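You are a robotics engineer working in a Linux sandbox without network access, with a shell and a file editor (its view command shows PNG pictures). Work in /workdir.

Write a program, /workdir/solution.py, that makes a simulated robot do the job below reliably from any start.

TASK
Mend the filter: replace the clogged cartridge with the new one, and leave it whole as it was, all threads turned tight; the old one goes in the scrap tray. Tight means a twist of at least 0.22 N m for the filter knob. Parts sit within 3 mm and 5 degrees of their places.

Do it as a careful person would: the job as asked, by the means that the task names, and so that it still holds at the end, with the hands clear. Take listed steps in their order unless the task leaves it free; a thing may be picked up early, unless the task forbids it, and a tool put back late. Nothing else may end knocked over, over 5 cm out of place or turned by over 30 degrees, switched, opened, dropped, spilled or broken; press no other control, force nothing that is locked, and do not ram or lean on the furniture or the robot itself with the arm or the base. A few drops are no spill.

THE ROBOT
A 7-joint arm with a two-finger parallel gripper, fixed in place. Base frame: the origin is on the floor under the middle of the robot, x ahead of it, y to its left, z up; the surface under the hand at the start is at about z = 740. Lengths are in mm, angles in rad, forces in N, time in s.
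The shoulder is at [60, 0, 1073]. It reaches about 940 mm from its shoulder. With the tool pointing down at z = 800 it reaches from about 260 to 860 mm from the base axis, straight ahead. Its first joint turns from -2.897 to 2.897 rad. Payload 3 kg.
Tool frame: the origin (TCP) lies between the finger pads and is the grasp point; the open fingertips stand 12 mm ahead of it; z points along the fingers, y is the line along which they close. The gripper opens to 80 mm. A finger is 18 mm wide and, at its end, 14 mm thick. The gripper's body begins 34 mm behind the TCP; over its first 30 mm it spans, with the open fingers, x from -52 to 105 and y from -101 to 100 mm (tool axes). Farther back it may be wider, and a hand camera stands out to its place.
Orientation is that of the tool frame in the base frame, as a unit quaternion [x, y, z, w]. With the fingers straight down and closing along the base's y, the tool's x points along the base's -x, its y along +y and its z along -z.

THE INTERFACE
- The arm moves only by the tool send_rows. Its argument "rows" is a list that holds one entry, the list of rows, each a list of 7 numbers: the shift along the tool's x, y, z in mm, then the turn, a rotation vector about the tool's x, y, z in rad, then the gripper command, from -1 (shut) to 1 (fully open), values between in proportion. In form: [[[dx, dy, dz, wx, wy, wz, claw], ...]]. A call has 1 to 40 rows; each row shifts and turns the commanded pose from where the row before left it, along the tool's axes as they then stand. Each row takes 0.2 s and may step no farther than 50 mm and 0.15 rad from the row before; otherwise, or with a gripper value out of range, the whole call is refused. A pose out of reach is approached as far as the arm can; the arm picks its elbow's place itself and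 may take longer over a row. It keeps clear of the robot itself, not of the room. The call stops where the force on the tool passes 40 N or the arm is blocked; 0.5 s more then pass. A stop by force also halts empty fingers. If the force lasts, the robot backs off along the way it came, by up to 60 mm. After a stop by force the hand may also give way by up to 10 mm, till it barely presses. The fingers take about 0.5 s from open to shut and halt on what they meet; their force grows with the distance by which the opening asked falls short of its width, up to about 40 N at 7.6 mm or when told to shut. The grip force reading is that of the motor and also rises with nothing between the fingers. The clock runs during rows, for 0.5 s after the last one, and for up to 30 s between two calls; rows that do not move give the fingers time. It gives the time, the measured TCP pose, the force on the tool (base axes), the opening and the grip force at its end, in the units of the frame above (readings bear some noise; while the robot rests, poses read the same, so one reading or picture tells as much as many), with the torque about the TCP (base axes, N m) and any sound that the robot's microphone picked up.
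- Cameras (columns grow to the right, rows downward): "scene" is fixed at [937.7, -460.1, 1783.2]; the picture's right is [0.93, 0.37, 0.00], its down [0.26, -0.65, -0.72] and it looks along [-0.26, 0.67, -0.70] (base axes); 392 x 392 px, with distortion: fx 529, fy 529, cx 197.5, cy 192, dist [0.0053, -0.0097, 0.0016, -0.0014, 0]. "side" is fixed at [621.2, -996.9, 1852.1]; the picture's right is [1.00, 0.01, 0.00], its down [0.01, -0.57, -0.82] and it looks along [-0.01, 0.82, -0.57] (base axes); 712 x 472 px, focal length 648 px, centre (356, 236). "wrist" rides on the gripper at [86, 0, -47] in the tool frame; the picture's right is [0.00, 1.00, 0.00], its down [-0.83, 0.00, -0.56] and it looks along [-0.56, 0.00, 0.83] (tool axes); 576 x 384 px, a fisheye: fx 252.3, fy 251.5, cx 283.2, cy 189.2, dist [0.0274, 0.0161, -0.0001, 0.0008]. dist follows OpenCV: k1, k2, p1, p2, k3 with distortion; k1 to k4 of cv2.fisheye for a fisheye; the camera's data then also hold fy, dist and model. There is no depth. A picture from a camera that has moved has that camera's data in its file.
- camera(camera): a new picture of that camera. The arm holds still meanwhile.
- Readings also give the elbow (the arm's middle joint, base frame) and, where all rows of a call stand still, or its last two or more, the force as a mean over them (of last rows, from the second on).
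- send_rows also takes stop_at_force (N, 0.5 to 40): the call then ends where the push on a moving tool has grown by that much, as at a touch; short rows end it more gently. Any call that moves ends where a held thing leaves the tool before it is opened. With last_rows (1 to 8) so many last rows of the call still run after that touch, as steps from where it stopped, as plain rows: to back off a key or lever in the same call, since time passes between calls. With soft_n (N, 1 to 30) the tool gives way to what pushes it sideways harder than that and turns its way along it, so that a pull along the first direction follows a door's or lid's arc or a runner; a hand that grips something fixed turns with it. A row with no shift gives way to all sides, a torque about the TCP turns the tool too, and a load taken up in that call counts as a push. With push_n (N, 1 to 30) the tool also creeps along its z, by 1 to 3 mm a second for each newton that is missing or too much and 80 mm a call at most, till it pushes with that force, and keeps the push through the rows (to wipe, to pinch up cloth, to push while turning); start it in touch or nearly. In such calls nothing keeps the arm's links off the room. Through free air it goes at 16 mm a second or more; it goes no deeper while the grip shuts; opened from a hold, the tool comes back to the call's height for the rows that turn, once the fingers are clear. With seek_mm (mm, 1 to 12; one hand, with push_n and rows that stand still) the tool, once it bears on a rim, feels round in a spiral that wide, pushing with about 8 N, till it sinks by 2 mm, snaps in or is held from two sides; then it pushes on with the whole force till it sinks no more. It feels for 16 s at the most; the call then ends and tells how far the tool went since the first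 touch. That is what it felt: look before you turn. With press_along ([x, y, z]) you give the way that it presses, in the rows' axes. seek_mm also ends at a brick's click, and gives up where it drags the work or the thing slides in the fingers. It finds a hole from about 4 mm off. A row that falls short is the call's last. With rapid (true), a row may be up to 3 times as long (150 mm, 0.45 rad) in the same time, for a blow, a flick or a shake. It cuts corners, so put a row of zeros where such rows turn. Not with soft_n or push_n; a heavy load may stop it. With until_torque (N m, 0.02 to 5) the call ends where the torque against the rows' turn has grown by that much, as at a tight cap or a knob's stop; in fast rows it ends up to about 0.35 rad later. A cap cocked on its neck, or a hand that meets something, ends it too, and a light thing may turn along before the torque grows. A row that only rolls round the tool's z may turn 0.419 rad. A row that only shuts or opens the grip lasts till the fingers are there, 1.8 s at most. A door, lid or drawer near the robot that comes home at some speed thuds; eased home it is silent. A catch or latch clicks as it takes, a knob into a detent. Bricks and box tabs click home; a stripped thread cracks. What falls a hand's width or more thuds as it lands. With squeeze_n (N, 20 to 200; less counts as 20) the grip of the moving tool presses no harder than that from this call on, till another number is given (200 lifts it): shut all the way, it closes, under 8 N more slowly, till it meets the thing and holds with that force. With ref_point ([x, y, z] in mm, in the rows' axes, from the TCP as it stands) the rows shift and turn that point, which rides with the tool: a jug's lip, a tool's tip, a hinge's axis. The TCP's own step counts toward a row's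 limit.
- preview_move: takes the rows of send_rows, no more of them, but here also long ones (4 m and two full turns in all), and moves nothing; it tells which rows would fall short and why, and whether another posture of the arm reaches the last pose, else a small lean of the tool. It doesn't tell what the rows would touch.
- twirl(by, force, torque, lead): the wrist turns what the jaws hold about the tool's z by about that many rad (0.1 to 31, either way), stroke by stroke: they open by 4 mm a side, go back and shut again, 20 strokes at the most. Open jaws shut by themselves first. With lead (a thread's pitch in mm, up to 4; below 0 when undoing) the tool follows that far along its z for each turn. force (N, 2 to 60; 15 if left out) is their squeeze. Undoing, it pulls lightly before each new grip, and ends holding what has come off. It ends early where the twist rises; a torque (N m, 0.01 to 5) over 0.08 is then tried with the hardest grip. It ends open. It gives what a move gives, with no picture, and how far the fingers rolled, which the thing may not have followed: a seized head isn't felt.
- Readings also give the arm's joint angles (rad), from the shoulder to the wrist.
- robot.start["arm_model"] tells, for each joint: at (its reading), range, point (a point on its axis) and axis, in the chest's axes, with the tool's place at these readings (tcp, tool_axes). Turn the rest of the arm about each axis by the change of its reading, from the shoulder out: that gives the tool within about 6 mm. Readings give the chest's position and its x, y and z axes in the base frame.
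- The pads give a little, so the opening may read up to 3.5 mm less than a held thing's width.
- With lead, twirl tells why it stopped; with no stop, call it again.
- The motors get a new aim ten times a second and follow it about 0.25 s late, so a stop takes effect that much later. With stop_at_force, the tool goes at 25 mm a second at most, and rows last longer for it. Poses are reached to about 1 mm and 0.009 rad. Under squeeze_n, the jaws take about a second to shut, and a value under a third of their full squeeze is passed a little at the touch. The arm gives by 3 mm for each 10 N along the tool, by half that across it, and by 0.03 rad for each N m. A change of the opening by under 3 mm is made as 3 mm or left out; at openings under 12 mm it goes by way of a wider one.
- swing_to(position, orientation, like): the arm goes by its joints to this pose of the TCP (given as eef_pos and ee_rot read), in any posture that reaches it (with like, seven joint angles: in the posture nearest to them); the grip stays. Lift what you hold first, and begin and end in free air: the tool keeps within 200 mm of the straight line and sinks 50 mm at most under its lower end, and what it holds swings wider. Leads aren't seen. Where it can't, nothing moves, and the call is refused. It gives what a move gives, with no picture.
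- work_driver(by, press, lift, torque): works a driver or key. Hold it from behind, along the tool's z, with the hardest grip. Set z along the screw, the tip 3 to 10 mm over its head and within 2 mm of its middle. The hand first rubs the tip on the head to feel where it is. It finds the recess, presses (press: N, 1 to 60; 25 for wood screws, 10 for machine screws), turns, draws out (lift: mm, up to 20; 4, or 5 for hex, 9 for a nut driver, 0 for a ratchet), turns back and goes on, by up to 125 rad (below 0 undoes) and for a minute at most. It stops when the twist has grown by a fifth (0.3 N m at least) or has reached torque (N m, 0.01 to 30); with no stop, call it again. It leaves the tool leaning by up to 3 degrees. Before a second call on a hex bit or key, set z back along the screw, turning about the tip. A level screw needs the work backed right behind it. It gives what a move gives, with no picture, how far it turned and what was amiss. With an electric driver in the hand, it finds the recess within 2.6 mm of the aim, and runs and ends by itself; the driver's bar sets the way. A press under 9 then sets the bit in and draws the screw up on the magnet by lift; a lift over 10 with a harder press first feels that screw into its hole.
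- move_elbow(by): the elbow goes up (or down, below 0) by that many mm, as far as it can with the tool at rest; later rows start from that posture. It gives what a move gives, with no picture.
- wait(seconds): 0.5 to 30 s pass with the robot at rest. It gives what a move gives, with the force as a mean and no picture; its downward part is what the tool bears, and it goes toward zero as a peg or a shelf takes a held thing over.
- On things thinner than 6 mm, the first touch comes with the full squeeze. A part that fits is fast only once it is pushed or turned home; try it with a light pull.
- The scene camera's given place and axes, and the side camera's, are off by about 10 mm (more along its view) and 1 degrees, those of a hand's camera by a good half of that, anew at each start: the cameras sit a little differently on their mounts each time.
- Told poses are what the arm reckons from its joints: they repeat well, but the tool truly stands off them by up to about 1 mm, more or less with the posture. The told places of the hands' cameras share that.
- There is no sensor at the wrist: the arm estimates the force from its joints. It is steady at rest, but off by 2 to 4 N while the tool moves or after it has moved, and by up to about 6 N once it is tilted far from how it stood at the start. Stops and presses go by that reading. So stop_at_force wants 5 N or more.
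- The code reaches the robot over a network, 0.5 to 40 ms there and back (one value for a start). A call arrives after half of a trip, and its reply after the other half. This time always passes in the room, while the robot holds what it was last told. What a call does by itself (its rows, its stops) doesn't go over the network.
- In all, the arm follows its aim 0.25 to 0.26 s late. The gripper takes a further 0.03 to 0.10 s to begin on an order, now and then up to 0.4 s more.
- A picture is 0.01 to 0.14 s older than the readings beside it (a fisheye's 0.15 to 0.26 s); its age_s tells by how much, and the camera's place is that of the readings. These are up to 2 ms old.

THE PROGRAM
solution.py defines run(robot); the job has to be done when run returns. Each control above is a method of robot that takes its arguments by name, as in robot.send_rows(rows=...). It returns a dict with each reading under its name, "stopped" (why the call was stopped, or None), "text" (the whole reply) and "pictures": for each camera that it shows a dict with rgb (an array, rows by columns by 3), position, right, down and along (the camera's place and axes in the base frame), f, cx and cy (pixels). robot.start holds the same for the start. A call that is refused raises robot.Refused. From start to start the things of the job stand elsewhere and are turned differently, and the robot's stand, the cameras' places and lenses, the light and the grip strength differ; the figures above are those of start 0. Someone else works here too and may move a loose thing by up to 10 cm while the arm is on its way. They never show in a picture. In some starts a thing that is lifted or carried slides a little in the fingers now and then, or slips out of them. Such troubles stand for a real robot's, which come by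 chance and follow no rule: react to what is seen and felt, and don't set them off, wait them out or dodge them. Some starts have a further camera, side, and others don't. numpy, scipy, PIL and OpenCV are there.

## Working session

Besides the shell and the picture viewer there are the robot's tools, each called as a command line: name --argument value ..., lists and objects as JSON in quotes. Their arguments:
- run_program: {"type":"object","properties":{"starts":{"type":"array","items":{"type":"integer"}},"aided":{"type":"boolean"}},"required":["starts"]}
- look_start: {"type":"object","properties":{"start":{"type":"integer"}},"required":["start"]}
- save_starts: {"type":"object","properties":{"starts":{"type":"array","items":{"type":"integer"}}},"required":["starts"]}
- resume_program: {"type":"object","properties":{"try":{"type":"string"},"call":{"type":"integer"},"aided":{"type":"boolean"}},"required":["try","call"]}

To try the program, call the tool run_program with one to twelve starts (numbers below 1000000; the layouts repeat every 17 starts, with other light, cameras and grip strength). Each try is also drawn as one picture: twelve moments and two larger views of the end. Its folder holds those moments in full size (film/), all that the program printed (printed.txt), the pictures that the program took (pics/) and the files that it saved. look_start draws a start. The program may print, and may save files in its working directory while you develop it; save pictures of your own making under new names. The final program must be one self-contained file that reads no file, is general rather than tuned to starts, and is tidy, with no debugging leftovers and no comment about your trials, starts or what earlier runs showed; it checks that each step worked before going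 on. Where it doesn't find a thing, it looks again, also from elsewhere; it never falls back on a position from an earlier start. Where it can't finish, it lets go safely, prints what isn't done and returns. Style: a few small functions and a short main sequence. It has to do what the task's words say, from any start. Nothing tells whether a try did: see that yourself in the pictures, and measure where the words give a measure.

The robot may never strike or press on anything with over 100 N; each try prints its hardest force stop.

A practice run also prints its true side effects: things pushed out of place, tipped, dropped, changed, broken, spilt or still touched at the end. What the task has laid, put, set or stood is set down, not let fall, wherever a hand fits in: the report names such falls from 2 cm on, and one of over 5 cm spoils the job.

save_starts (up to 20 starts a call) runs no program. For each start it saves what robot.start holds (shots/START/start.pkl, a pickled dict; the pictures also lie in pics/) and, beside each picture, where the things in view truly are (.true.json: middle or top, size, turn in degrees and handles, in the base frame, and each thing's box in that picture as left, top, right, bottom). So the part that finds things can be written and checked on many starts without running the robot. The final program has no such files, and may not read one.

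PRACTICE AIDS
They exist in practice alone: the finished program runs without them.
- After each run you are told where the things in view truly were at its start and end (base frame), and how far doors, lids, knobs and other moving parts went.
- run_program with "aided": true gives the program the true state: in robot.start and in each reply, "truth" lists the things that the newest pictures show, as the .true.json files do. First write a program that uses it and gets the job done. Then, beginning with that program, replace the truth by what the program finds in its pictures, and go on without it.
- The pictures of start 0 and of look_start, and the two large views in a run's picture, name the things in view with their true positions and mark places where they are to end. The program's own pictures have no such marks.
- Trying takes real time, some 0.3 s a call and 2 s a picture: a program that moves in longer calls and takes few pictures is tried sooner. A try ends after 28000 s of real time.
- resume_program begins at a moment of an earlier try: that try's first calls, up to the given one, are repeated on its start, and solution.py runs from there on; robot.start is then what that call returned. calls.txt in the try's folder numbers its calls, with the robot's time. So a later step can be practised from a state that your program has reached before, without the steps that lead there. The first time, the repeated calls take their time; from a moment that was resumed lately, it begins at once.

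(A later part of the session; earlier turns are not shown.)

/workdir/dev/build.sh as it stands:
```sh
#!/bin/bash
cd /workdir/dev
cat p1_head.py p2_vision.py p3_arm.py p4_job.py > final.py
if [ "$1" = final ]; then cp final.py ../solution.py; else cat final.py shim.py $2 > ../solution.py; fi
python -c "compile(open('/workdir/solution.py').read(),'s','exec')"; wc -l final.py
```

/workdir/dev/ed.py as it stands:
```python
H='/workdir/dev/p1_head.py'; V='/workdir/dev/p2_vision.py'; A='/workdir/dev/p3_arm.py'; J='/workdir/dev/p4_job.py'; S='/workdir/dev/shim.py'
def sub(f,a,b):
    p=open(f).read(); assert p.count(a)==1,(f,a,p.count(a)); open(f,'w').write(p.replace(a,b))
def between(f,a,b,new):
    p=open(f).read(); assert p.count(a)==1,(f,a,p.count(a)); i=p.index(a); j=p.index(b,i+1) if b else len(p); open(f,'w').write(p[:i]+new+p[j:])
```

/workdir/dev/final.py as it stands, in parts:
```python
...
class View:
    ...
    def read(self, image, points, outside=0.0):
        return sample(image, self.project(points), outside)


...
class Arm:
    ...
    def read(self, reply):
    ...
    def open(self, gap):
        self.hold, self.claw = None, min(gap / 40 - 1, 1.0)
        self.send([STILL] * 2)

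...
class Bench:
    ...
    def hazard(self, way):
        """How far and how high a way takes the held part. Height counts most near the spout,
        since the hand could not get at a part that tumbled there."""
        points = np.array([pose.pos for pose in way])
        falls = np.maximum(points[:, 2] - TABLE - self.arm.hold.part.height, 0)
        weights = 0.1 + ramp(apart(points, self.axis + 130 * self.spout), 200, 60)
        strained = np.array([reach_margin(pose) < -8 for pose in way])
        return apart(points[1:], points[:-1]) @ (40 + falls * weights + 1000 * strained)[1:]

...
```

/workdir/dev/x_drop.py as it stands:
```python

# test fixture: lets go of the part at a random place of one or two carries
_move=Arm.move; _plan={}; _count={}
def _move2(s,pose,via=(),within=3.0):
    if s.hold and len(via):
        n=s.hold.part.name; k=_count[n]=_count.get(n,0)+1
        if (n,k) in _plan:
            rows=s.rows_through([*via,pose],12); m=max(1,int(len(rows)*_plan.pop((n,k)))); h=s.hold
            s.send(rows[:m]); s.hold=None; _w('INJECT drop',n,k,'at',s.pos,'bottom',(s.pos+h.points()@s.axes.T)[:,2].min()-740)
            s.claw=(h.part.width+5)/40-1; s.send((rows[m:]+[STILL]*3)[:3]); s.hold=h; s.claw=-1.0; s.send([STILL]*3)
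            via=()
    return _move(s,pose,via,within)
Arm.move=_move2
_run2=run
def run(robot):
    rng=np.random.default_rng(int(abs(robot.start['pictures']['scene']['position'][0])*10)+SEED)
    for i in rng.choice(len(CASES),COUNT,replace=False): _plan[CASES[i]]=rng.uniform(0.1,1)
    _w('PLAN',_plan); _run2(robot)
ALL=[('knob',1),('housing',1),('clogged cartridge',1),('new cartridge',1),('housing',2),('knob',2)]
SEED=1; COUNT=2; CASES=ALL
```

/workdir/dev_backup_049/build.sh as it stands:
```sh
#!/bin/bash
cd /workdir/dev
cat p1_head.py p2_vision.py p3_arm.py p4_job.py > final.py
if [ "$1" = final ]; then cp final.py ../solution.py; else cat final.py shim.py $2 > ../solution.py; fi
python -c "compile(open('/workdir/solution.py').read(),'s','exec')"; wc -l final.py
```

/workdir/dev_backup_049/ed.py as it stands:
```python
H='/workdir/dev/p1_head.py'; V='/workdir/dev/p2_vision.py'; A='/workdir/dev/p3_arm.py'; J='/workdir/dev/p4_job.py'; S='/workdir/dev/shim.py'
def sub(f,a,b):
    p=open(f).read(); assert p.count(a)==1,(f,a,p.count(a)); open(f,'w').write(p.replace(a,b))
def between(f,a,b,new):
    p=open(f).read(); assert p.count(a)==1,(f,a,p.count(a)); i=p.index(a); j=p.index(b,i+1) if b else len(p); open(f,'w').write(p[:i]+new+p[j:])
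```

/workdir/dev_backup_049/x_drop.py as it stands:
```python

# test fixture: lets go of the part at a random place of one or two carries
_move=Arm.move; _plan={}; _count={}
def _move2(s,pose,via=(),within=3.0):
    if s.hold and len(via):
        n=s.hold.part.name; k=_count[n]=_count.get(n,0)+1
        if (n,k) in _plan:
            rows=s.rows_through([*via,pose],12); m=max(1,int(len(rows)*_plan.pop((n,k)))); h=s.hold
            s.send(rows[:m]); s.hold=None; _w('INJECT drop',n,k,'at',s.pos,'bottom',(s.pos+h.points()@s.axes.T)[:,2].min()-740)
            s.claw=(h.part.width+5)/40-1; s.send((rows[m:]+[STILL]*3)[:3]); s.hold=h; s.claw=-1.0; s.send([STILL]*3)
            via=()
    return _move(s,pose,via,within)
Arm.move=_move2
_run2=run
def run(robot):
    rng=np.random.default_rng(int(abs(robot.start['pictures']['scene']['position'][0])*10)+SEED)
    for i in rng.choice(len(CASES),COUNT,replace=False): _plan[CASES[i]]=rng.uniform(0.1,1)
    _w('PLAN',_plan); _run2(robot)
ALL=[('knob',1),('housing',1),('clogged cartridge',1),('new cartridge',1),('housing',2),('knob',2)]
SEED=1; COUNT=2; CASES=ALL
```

View /workdir/dev/v.png

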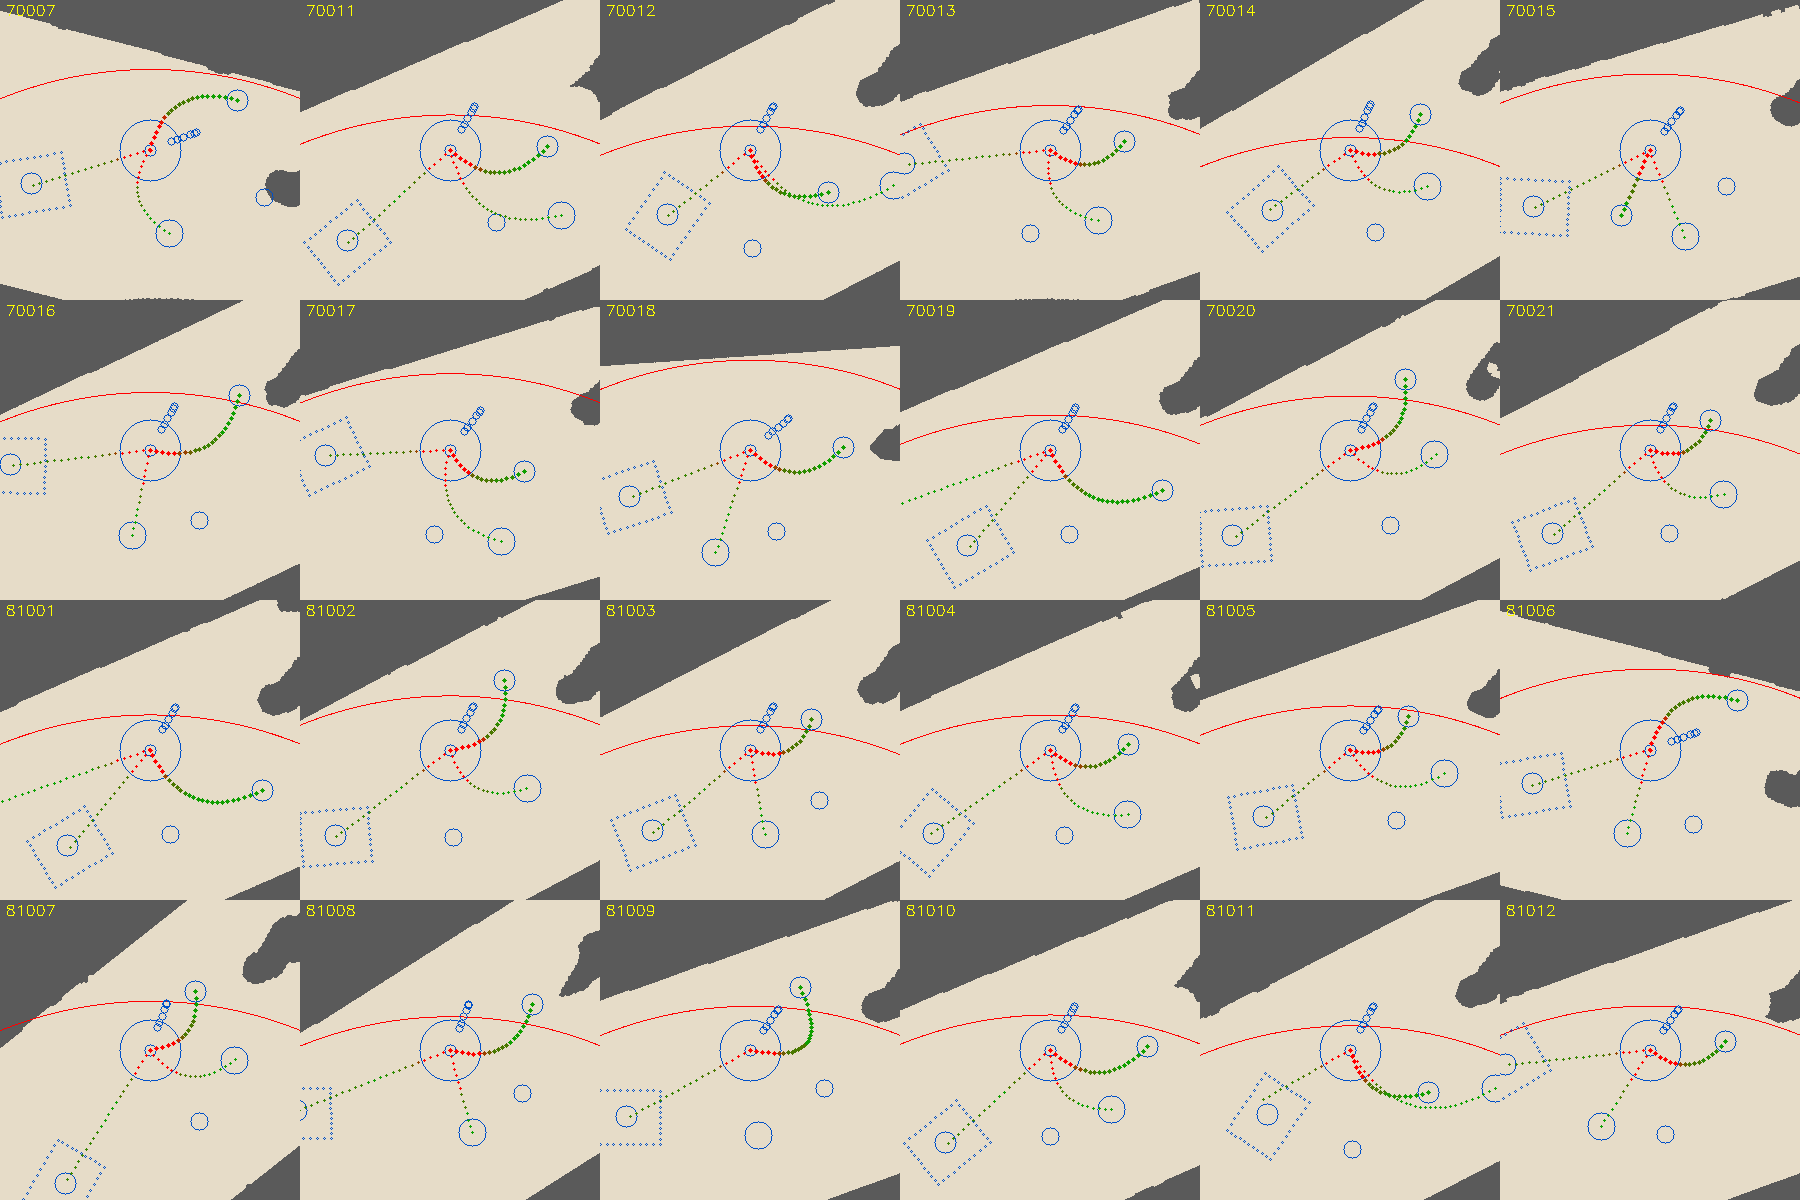

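```bash
cd /workdir/dev && python - <<'EOF'
from ed import *
sub(A,'(40 + falls','(20 + falls')
EOF
./build.sh dev; awk 'length>100{print FILENAME": "FNR}' final.py
```

```text
1400 final.py
final.py: 525
```

run_program --starts '[81009,606,909,5001,5011,70001,70005,81005,81011,92001,92002,92003]' --aided true

```text
start 81009: the program ran to its end; ended at 824 s after 225 calls; force stops 0; side effects: none; picture: runs/050_start81009/film.png
truly, at the start (base frame, mm): cartridge middle [861.0, 263.0, 789.0], turned -105.0 degrees; clear filter housing middle [704.0, 301.0, 818.0], turned -45.0 degrees; filter knob middle [704.0, 301.0, 883.0], turned -45.0 degrees; clogged cartridge middle [704.0, 301.0, 813.0], turned -45.0 degrees; scrap tray top [478.0, 460.0, 744.0], turned -65.0 degrees
truly, at the end (base frame, mm): cartridge middle [703.0, 302.0, 813.0], turned -106.0 degrees; clear filter housing middle [704.0, 301.0, 818.0], turned -49.0 degrees; filter knob middle [704.0, 301.0, 883.0], turned -38.0 degrees; clogged cartridge middle [478.0, 468.0, 793.0], turned -47.0 degrees; scrap tray top [478.0, 460.0, 744.0], turned -65.0 degrees; scrap tray middle [478.0, 460.0, 752.0], turned -65.0 degrees; filter base middle [711.0, 296.0, 813.0], turned -46.0 degrees; syrup caddy leaflet middle [722.0, 687.0, 873.0], turned 135.0 degrees
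Trying to scrap the clogged cartridge: the clogged cartridge slipped out of the fingers
The filter has its new cartridge and is closed tight; the old one is in the tray.

start 606: the program ran to its end; ended at 703 s after 186 calls; force stops 0; side effects: none; picture: runs/050_start606/film.png
truly, at the start (base frame, mm): cartridge middle [663.0, 149.0, 789.0], turned 57.0 degrees; clear filter housing middle [633.0, 300.0, 818.0], turned -45.0 degrees; filter knob middle [633.0, 300.0, 883.0], turned -45.0 degrees; clogged cartridge middle [633.0, 300.0, 813.0], turned -45.0 degrees; scrap tray top [509.0, 506.0, 744.0], turned -38.0 degrees
truly, at the end (base frame, mm): cartridge middle [633.0, 300.0, 813.0], turned 56.0 degrees; clear filter housing middle [633.0, 301.0, 818.0], turned -48.0 degrees; filter knob middle [633.0, 300.0, 883.0], turned -26.0 degrees; clogged cartridge middle [508.0, 513.0, 793.0], turned -44.0 degrees; scrap tray top [509.0, 506.0, 744.0], turned -38.0 degrees; scrap tray middle [509.0, 506.0, 752.0], turned -38.0 degrees; syrup caddy leaflet middle [652.0, 687.0, 873.0], turned 135.0 degrees; filter base middle [640.0, 295.0, 813.0], turned -45.0 degrees; filter leaflet middle [890.0, 444.0, 873.0], turned -45.0 degrees; syrup pump middle [679.0, 891.0, 819.0], turned 135.0 degrees
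The filter has its new cartridge and is closed tight; the old one is in the tray.

start 909: the program ran to its end; ended at 721 s after 200 calls; force stops 0; side effects: none; picture: runs/050_start909/film.png
truly, at the start (base frame, mm): cartridge middle [914.0, 79.0, 789.0], turned -120.0 degrees; clear filter housing middle [810.0, 194.0, 818.0], turned -45.0 degrees; filter knob middle [810.0, 194.0, 883.0], turned -45.0 degrees; clogged cartridge middle [810.0, 194.0, 813.0], turned -45.0 degrees; scrap tray top [653.0, 317.0, 744.0], turned -34.0 degrees
truly, at the end (base frame, mm): cartridge middle [811.0, 196.0, 813.0], turned -120.0 degrees; clear filter housing middle [811.0, 196.0, 818.0], turned -46.0 degrees; filter knob middle [810.0, 196.0, 883.0], turned -54.0 degrees; clogged cartridge middle [658.0, 321.0, 793.0], turned -44.0 degrees; scrap tray top [653.0, 317.0, 744.0], turned -34.0 degrees; scrap tray middle [653.0, 317.0, 752.0], turned -34.0 degrees; filter base middle [817.0, 190.0, 813.0], turned -46.0 degrees; syrup caddy leaflet middle [828.0, 581.0, 873.0], turned 135.0 degrees; filter leaflet middle [1067.0, 338.0, 873.0], turned -45.0 degrees
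The filter has its new cartridge and is closed tight; the old one is in the tray.

start 5001: the program ran to its end; ended at 712 s after 178 calls; force stops 0; side effects: none; picture: runs/050_start5001/film.png
truly, at the start (base frame, mm): cartridge middle [902.0, 17.0, 789.0], turned -39.0 degrees; clear filter housing middle [774.0, 159.0, 818.0], turned -45.0 degrees; filter knob middle [774.0, 159.0, 883.0], turned -45.0 degrees; clogged cartridge middle [774.0, 159.0, 813.0], turned -45.0 degrees; scrap tray top [586.0, 429.0, 744.0], turned -77.0 degrees; scrap tray middle [586.0, 429.0, 752.0], turned -77.0 degrees
truly, at the end (base frame, mm): cartridge middle [774.0, 161.0, 813.0], turned -45.0 degrees; clear filter housing middle [775.0, 161.0, 818.0], turned -47.0 degrees; filter knob middle [774.0, 160.0, 883.0], turned -39.0 degrees; clogged cartridge middle [587.0, 433.0, 793.0], turned -45.0 degrees; scrap tray top [586.0, 429.0, 744.0], turned -77.0 degrees; scrap tray middle [586.0, 429.0, 752.0], turned -77.0 degrees; syrup caddy leaflet middle [793.0, 545.0, 873.0], turned 135.0 degrees; syrup pump middle [820.0, 749.0, 819.0], turned 135.0 degrees; filter base middle [782.0, 155.0, 813.0], turned -47.0 degrees
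The filter has its new cartridge and is closed tight; the old one is in the tray.

start 5011: the program ran to its end; ended at 704 s after 190 calls; force stops 0; side effects: none; picture: runs/050_start5011/film.png
truly, at the start (base frame, mm): cartridge middle [745.0, 26.0, 789.0], turned 167.0 degrees; clear filter housing middle [739.0, 265.0, 818.0], turned -45.0 degrees; filter knob middle [739.0, 265.0, 883.0], turned -45.0 degrees; clogged cartridge middle [739.0, 265.0, 813.0], turned -45.0 degrees; scrap tray top [500.0, 340.0, 744.0], turned -38.0 degrees; scrap tray middle [500.0, 340.0, 752.0], turned -38.0 degrees
truly, at the end (base frame, mm): cartridge middle [739.0, 266.0, 813.0], turned 165.0 degrees; clear filter housing middle [739.0, 266.0, 818.0], turned -47.0 degrees; filter knob middle [739.0, 265.0, 883.0], turned -42.0 degrees; clogged cartridge middle [498.0, 348.0, 793.0], turned -45.0 degrees; scrap tray top [500.0, 340.0, 744.0], turned -38.0 degrees; scrap tray middle [500.0, 340.0, 752.0], turned -38.0 degrees; filter base middle [746.0, 260.0, 813.0], turned -47.0 degrees; syrup caddy leaflet middle [758.0, 651.0, 873.0], turned 135.0 degrees
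The filter has its new cartridge and is closed tight; the old one is in the tray.

start 70001: the program ran to its end; ended at 750 s after 215 calls; force stops 0; side effects: none; picture: runs/050_start70001/film.png
truly, at the start (base frame, mm): cartridge middle [654.0, 268.0, 789.0], turned -110.0 degrees; clear filter housing middle [527.0, 406.0, 818.0], turned -45.0 degrees; filter knob middle [527.0, 406.0, 883.0], turned -45.0 degrees; clogged cartridge middle [527.0, 406.0, 813.0], turned -45.0 degrees; scrap tray top [299.0, 520.0, 744.0], turned -31.0 degrees
truly, at the end (base frame, mm): cartridge middle [528.0, 404.0, 813.0], turned -115.0 degrees; clear filter housing middle [527.0, 404.0, 818.0], turned -55.0 degrees; filter knob middle [527.0, 405.0, 883.0], turned -42.0 degrees; clogged cartridge middle [303.0, 523.0, 793.0], turned -45.0 degrees; scrap tray top [299.0, 520.0, 744.0], turned -31.0 degrees; scrap tray middle [299.0, 520.0, 752.0], turned -31.0 degrees; filter base middle [535.0, 399.0, 813.0], turned -48.0 degrees; syrup caddy leaflet middle [546.0, 793.0, 873.0], turned 135.0 degrees
Trying to fit the new cartridge: the new cartridge slipped out of the fingers
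The filter has its new cartridge and is closed tight; the old one is in the tray.

start 70005: the program ran to its end; ended at 707 s after 193 calls; force stops 0; side effects: none; picture: runs/050_start70005/film.png
truly, at the start (base frame, mm): cartridge middle [807.0, 124.0, 789.0], turned 21.0 degrees; clear filter housing middle [739.0, 265.0, 818.0], turned -45.0 degrees; filter knob middle [739.0, 265.0, 883.0], turned -45.0 degrees; clogged cartridge middle [739.0, 265.0, 813.0], turned -45.0 degrees; scrap tray top [496.0, 425.0, 744.0], turned -19.0 degrees; scrap tray middle [496.0, 425.0, 752.0], turned -19.0 degrees
truly, at the end (base frame, mm): cartridge middle [740.0, 264.0, 813.0], turned 21.0 degrees; clear filter housing middle [740.0, 265.0, 818.0], turned -45.0 degrees; filter knob middle [739.0, 265.0, 883.0], turned -42.0 degrees; clogged cartridge middle [500.0, 429.0, 793.0], turned -46.0 degrees; scrap tray top [496.0, 425.0, 744.0], turned -19.0 degrees; scrap tray middle [496.0, 425.0, 752.0], turned -19.0 degrees; filter base middle [747.0, 260.0, 813.0], turned -45.0 degrees; syrup caddy leaflet middle [758.0, 651.0, 873.0], turned 135.0 degrees
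The filter has its new cartridge and is closed tight; the old one is in the tray.

start 81005: the program ran to its end; ended at 769 s after 209 calls; force stops 0; side effects: none; picture: runs/050_start81005/film.png
truly, at the start (base frame, mm): cartridge middle [816.0, 221.0, 789.0], turned -83.0 degrees; clear filter housing middle [704.0, 300.0, 818.0], turned -45.0 degrees; filter knob middle [704.0, 300.0, 883.0], turned -45.0 degrees; clogged cartridge middle [704.0, 300.0, 813.0], turned -45.0 degrees; scrap tray top [509.0, 391.0, 744.0], turned -55.0 degrees; scrap tray middle [509.0, 391.0, 752.0], turned -55.0 degrees
truly, at the end (base frame, mm): cartridge middle [707.0, 298.0, 813.0], turned -108.0 degrees; clear filter housing middle [707.0, 298.0, 818.0], turned -45.0 degrees; filter knob middle [707.0, 298.0, 883.0], turned -28.0 degrees; clogged cartridge middle [509.0, 397.0, 793.0], turned -46.0 degrees; scrap tray top [509.0, 391.0, 744.0], turned -55.0 degrees; scrap tray middle [509.0, 391.0, 752.0], turned -55.0 degrees; filter base middle [715.0, 293.0, 813.0], turned -40.0 degrees; syrup caddy leaflet middle [722.0, 687.0, 873.0], turned 135.0 degrees
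Trying to take the housing off: the housing slipped out of the fingers
The filter has its new cartridge and is closed tight; the old one is in the tray.

start 81011: the program ran to its end; ended at 711 s after 185 calls; force stops 0; side effects: none; picture: runs/050_start81011/film.png
truly, at the start (base frame, mm): cartridge middle [741.0, 55.0, 789.0], turned 23.0 degrees; clear filter housing middle [774.0, 230.0, 818.0], turned -45.0 degrees; filter knob middle [774.0, 230.0, 883.0], turned -45.0 degrees; clogged cartridge middle [774.0, 230.0, 813.0], turned -45.0 degrees; scrap tray top [596.0, 343.0, 744.0], turned -16.0 degrees
truly, at the end (base frame, mm): cartridge middle [775.0, 228.0, 813.0], turned 21.0 degrees; clear filter housing middle [775.0, 228.0, 818.0], turned -47.0 degrees; filter knob middle [774.0, 228.0, 883.0], turned -54.0 degrees; clogged cartridge middle [597.0, 338.0, 793.0], turned -45.0 degrees; scrap tray top [596.0, 343.0, 744.0], turned -16.0 degrees; scrap tray middle [596.0, 343.0, 752.0], turned -16.0 degrees; filter base middle [782.0, 223.0, 813.0], turned -47.0 degrees; syrup caddy leaflet middle [793.0, 616.0, 873.0], turned 135.0 degrees
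The filter has its new cartridge and is closed tight; the old one is in the tray.

start 92001: the program ran to its end; ended at 734 s after 211 calls; force stops 0; side effects: none; picture: runs/050_start92001/film.png
truly, at the start (base frame, mm): cartridge middle [550.0, 683.0, 789.0], turned -31.0 degrees; clear filter housing middle [385.0, 610.0, 818.0], turned 0.0 degrees; filter knob middle [385.0, 610.0, 883.0], turned 0.0 degrees; clogged cartridge middle [385.0, 610.0, 813.0], turned 0.0 degrees; scrap tray top [99.0, 563.0, 744.0], turned -23.0 degrees; scrap tray middle [99.0, 563.0, 752.0], turned -23.0 degrees
truly, at the end (base frame, mm): cartridge middle [385.0, 609.0, 813.0], turned -33.0 degrees; clear filter housing middle [385.0, 609.0, 818.0], turned 5.0 degrees; filter knob middle [385.0, 609.0, 883.0], turned 5.0 degrees; clogged cartridge middle [96.0, 558.0, 793.0], turned 0.0 degrees; scrap tray top [99.0, 563.0, 744.0], turned -23.0 degrees; scrap tray middle [99.0, 563.0, 752.0], turned -23.0 degrees; filter base middle [394.0, 611.0, 813.0], turned -2.0 degrees; syrup caddy leaflet middle [125.0, 896.0, 873.0], turned -180.0 degrees
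Trying to take the housing off: the housing slipped out of the fingers
The filter has its new cartridge and is closed tight; the old one is in the tray.

start 92002: the program ran to its end; ended at 740 s after 200 calls; force stops 0; side effects: none; picture: runs/050_start92002/film.png
truly, at the start (base frame, mm): cartridge middle [870.0, 131.0, 789.0], turned 92.0 degrees; clear filter housing middle [774.0, 230.0, 818.0], turned -45.0 degrees; filter knob middle [774.0, 230.0, 883.0], turned -45.0 degrees; clogged cartridge middle [774.0, 230.0, 813.0], turned -45.0 degrees; scrap tray top [556.0, 360.0, 744.0], turned -51.0 degrees
truly, at the end (base frame, mm): cartridge middle [774.0, 228.0, 813.0], turned 90.0 degrees; clear filter housing middle [775.0, 228.0, 818.0], turned -47.0 degrees; filter knob middle [775.0, 228.0, 883.0], turned -47.0 degrees; clogged cartridge middle [557.0, 368.0, 793.0], turned -45.0 degrees; scrap tray top [556.0, 360.0, 744.0], turned -51.0 degrees; scrap tray middle [556.0, 360.0, 752.0], turned -51.0 degrees; filter base middle [782.0, 223.0, 813.0], turned -46.0 degrees; syrup caddy leaflet middle [793.0, 616.0, 873.0], turned 135.0 degrees
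The filter has its new cartridge and is closed tight; the old one is in the tray.

start 92003: the program ran to its end; ended at 714 s after 191 calls; force stops 0; side effects: none; picture: runs/050_start92003/film.png
truly, at the start (base frame, mm): cartridge middle [807.0, 124.0, 789.0], turned 22.0 degrees; clear filter housing middle [739.0, 265.0, 818.0], turned -45.0 degrees; filter knob middle [739.0, 265.0, 883.0], turned -45.0 degrees; clogged cartridge middle [739.0, 265.0, 813.0], turned -45.0 degrees; scrap tray top [496.0, 425.0, 744.0], turned -19.0 degrees
truly, at the end (base frame, mm): cartridge middle [739.0, 266.0, 813.0], turned 21.0 degrees; clear filter housing middle [739.0, 266.0, 818.0], turned -45.0 degrees; filter knob middle [739.0, 265.0, 883.0], turned -38.0 degrees; clogged cartridge middle [499.0, 429.0, 793.0], turned -45.0 degrees; scrap tray top [496.0, 425.0, 744.0], turned -19.0 degrees; scrap tray middle [496.0, 425.0, 752.0], turned -19.0 degrees; filter base middle [746.0, 260.0, 813.0], turned -45.0 degrees; syrup caddy leaflet middle [758.0, 651.0, 873.0], turned 135.0 degrees
The filter has its new cartridge and is closed tight; the old one is in the tray.
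```

```bash
cd /workdir/dev && python sum.py 050 | cut -c1-230; for d in ../runs/050*; do echo -n "$(basename $d) "; awk '/>> put_on . new/{f=1} f&&/= way bow/{print; exit}' $d/log.txt; done; sed -n 523,526p final.py
```

```text
050_start606 real 657 s, cpu 10 twists [0.13, 0.51, 0.48]
   tak-knob:-0.0,-6.0/0.1 tak-hous:-0.2,-9.2/0.2 scr-clog:0.6,-6.7/0.7 put-new:0.7,-6.7/0.7 put-hous:-0.8,-7.9/-0.0 put-knob:0.7,-6.0/-0.1
050_start909 real 649 s, cpu 10 twists [0.23, 0.04, 0.23, 0.17, 0.35, 0.49]
   tak-knob:-0.0,-6.1/0.3 tak-hous:0.7,-8.9/0.3 scr-clog:0.1,-6.8/1.0 put-new:3.4,-5.1/-30.4 put-hous:0.6,-9.3/0.2 put-knob:0.8,-6.0/-0.1
050_start5001 real 643 s, cpu 9 twists [0.41, 0.41, 0.67]
   tak-knob:0.0,-6.2/-0.2 tak-hous:-0.0,-8.7/-0.0 scr-clog:0.1,-6.8/0.3 put-new:3.8,-6.1/-19.6 put-hous:0.2,-7.9/0.4 put-knob:0.6,-6.3/0.0
050_start5011 real 691 s, cpu 9 twists [0.07, 0.1, 0.18, 0.3, 0.47]
   tak-knob:-0.0,-6.1/0.1 tak-hous:0.7,-8.7/0.4 scr-clog:0.4,-7.0/0.3 put-new:1.4,-7.3/1.3 put-hous:0.6,-10.0/0.2 put-knob:0.3,-5.6/0.0
050_start70001 real 681 s, cpu 10 twists [0.15, 0.28, 0.36, 0.29, 0.39, 0.55]
   tak-knob:0.0,-6.1/-0.3 tak-hous:-1.5,-8.0/0.5 scr-clog:-0.6,-6.1/0.6 put-new:-0.2,-5.4/0.5 put-hous:-0.0,-8.1/-0.1 put-knob:-0.3,-5.4/-0.1
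   #100 send 40r [ 116.2  121.4 -149. ] c-1.00  t365.8 [567.6, 255.3, 855.1] F [-2.0, -1.3, -1.0] Tz 0.22 gap 0.0 STOP stopped in row 13: the held thing left the tool
  PRINT Trying to fit the new cartridge: the new cartridge slipped out of the fingers
050_start70005 real 675 s, cpu 9 twists [0.2, 0.29, 0.41, 0.34, 0.48]
   tak-knob:0.0,-6.2/-0.1 tak-hous:0.3,-7.6/0.3 scr-clog:0.4,-6.4/0.4 put-new:1.1,-5.6/0.6 put-hous:0.3,-9.1/0.5 put-knob:0.3,-6.7/0.0
050_start81005 real 716 s, cpu 12 twists [0.12, 0.43, 0.49]
   tak-knob:-0.0,-6.1/0.1 tak-hous:0.6,-4.7/0.1 scr-clog:0.4,-7.0/0.1 put-new:-0.5,-6.7/5.3 put-hous:0.6,-8.2/0.3 put-knob:-0.8,-6.4/5.1 put-knob:-0.8,-6.4/5.1
   #60 send 40r [  69.5 -137.5    9.6] c-1.00  t286.6 [703.5, 302.1, 919.4] F [-0.8, 0.1, 0.1] Tz -0.1 gap 35.8 STOP stopped in row 4: the held thing left the tool
  PRINT Trying to take the housing off: the housing slipped out of the fingers
   seek put-knob   #170 send 4r [0. 0. 0.] c-1.00 {'push_n': 8, 'seek_mm': 5, 'press_along': [0.090771270987671, 0.0014770443523040577, 0.9958706716754262]} t534.4 [707.2, 299.3, 893.3] F [1.1, -1.0, 10.8] Tz 0.04 gap 36.8  the to
050_start81009 real 773 s, cpu 12 twists [0.16, 0.01, 0.28, 0.39, 0.43]
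   tak-knob:0.0,-6.2/-0.6 tak-hous:0.6,-7.5/0.3 scr-clog:-0.2,-6.9/0.5 put-new:2.1,-6.7/-18.7 put-hous:0.7,-8.3/0.3 put-hous:0.3,-8.4/0.5 put-knob:0.2,-6.6/-0.4
   #84 send 40r [ 75.6 137.4  -7.1] c-1.00  t352.9 [704.2, 300.2, 907.0] F [-0.8, -0.4, -1.8] Tz -0.02 gap 22.4 STOP stopped in row 4: the held thing left the tool
  PRINT Trying to scrap the clogged cartridge: the clogged cartridge slipped out of the fingers
   seek put-hous   #157 send 4r [0. 0. 0.] c-1.00 {'push_n': 8, 'seek_mm': 5, 'press_along': [0.006170543751674607, -0.001383673453065077, 0.9999800047188866]} t534.1 [704.5, 300.0, 864.6] F [0.2, 0.1, 7.8] Tz 0.11 gap 57.7  the t
050_start81011 real 637 s, cpu 10 twists [0.06, 0.37, 0.34, 0.48]
   tak-knob:0.0,-6.1/-0.0 tak-hous:-0.2,-7.7/0.1 scr-clog:-0.7,-6.7/0.8 put-new:0.4,-6.0/1.0 put-hous:0.0,-9.1/0.4 put-knob:0.2,-5.6/-0.1
050_start92001 real 703 s, cpu 11 twists [0.34, 0.2, 0.23, 0.36, 0.47]
   tak-knob:0.1,-6.2/-0.4 tak-hous:0.8,-8.9/0.3 scr-clog:1.1,-8.0/0.3 put-new:-4.1,-6.4/19.8 put-hous:-0.1,-8.3/0.6 put-knob:-0.3,-5.8/-0.2
   #58 send 40r [ 95.1 -93.6  -4.5] c-1.00  t274.5 [384.3, 611.1, 921.6] F [-0.7, 0.4, -0.6] Tz 0.06 gap 4.8 STOP stopped in row 5: the held thing left the tool
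  PRINT Trying to take the housing off: the housing slipped out of the fingers
050_start92002 real 704 s, cpu 10 twists [-0.01, 0.26, 0.23, 0.39, 0.38]
   tak-knob:0.1,-6.2/0.2 tak-hous:1.1,-8.2/-0.0 scr-clog:1.7,-6.3/0.2 put-new:-2.4,-6.3/15.2 put-hous:0.3,-8.5/0.4 put-hous:0.5,-8.2/0.2 put-knob:-0.1,-6.0/0.1
   seek put-hous STOP stopped in row 4: it sank and bears again, or is held from two sides the tool went since the first touch: [-1.4, -0.7, -3.1]
050_start92003 real 668 s, cpu 9 twists [0.25, 0.13, 0.39, 0.39]
   tak-knob:0.1,-6.2/-0.5 tak-hous:0.0,-8.2/0.4 scr-clog:0.4,-6.5/0.1 put-new:0.3,-6.2/1.0 put-hous:0.7,-8.4/0.3 put-knob:0.5,-5.4/-0.2
050_start5001    = way bow 47: 115 115 115 115 115 115 115 115 115 140 140 140 140 157 175 253 253 253 253 253 253
050_start5011    = way bow 60: 115 115 115 115 115 115 115 115 115 115 115 115 115 115 127 127 140 140 140 140 173 253 253 253 253 253
050_start606    = way bow 77: 115 115 115 115 115 115 115 115 115 115 115 115 115 115 140 140 140 140 140 140 140 253 253 253 253 253
050_start70001    = way bow 94: 116 116 116 116 116 116 116 116 116 116 116 116 116 116 127 127 127 127 127 127 141 141 141 141 153 173 254 254 254 254 254
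050_start70005    = way bow 39: 116 116 116 127 127 127 141 141 141 153 173 173 254 254 254 254 254
050_start81005    = way bow 35: 124 124 126 126 140 140 140 140 172 172 253 253 253 253 253
050_start81009    = way bow -81: 115 115 115 115 115 115 115 115 115 115 115 115 115 115 115 140 140 140 140 140 140 253 253 253 253 253 253
050_start81011    = way bow 44: 116 116 116 116 116 116 116 116 116 141 141 141 141 141 254 254 254 254 254 254
050_start909    = way bow 39: 115 115 115 115 115 121 140 147 147 147 147 253 253 253 253 253 253
050_start92001    = way bow 91: 115 115 115 115 115 115 115 115 115 115 115 115 115 140 140 140 140 140 140 140 140 140 140 157 175 175 253 253 253 253 253
050_start92002    = way bow 69: 115 115 125 125 125 125 125 120 120 120 140 140 140 140 140 140 140 253 253 253 253 253 253
050_start92003    = way bow 39: 115 115 115 127 127 127 140 140 140 153 173 173 253 253 253 253 253
class TableMap:
    """The table around the filter: how far each cell is from clutter, and the line where the
    boards behind it begin. What known cylinders (place, radius, top) hide or shade is no clutter."""
    STEP = 4.0
```

View /workdir/runs/050_start81009/film.png

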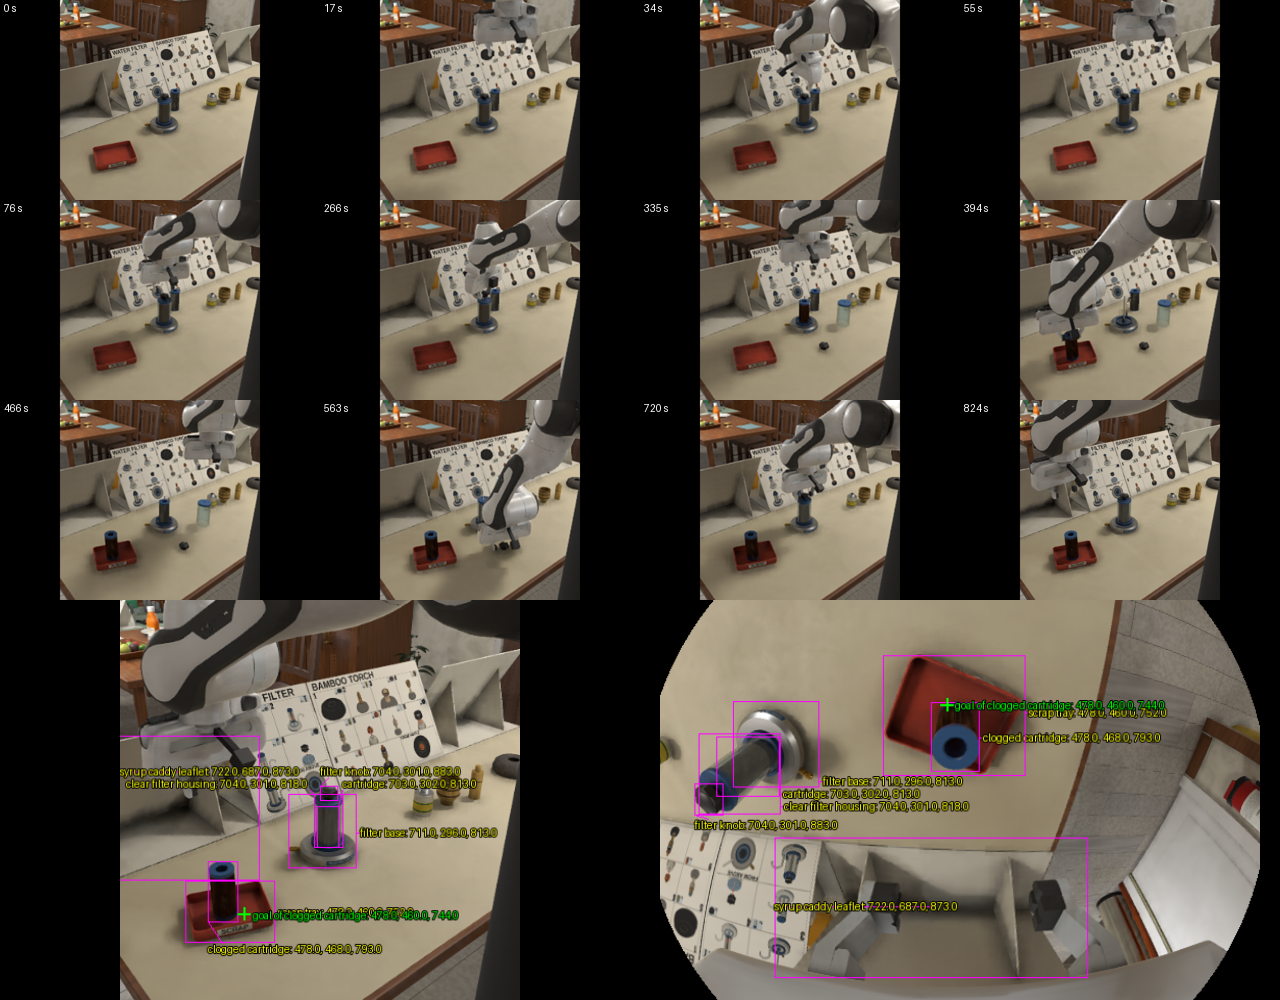

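```bash
cd /workdir/dev && python - <<'EOF'
from ed import *
sub(V,'''    """The table around the filter: how far each cell is from clutter, and the line where the
    boards behind it begin. What known cylinders (place, radius, top) hide or shade is no clutter."""''',
'''    """The table around the filter: how far each cell is from clutter, and the line where the boards
    behind it begin. What the known cylinders (place, radius, top) hide or shade is no clutter."""''')
t=open('x_drop.py').read().replace('rng.uniform(0.1,1)','rng.uniform(0.5,0.92)').replace('SEED=1; COUNT=2; CASES=ALL',"SEED=2; COUNT=1; CASES=[('new cartridge',1)]")
open('x_drop2.py','w').write(t)
EOF
./build.sh dev x_drop2.py; awk 'length>100{print FILENAME": "FNR}' final.py
```

```text
1400 final.py
```

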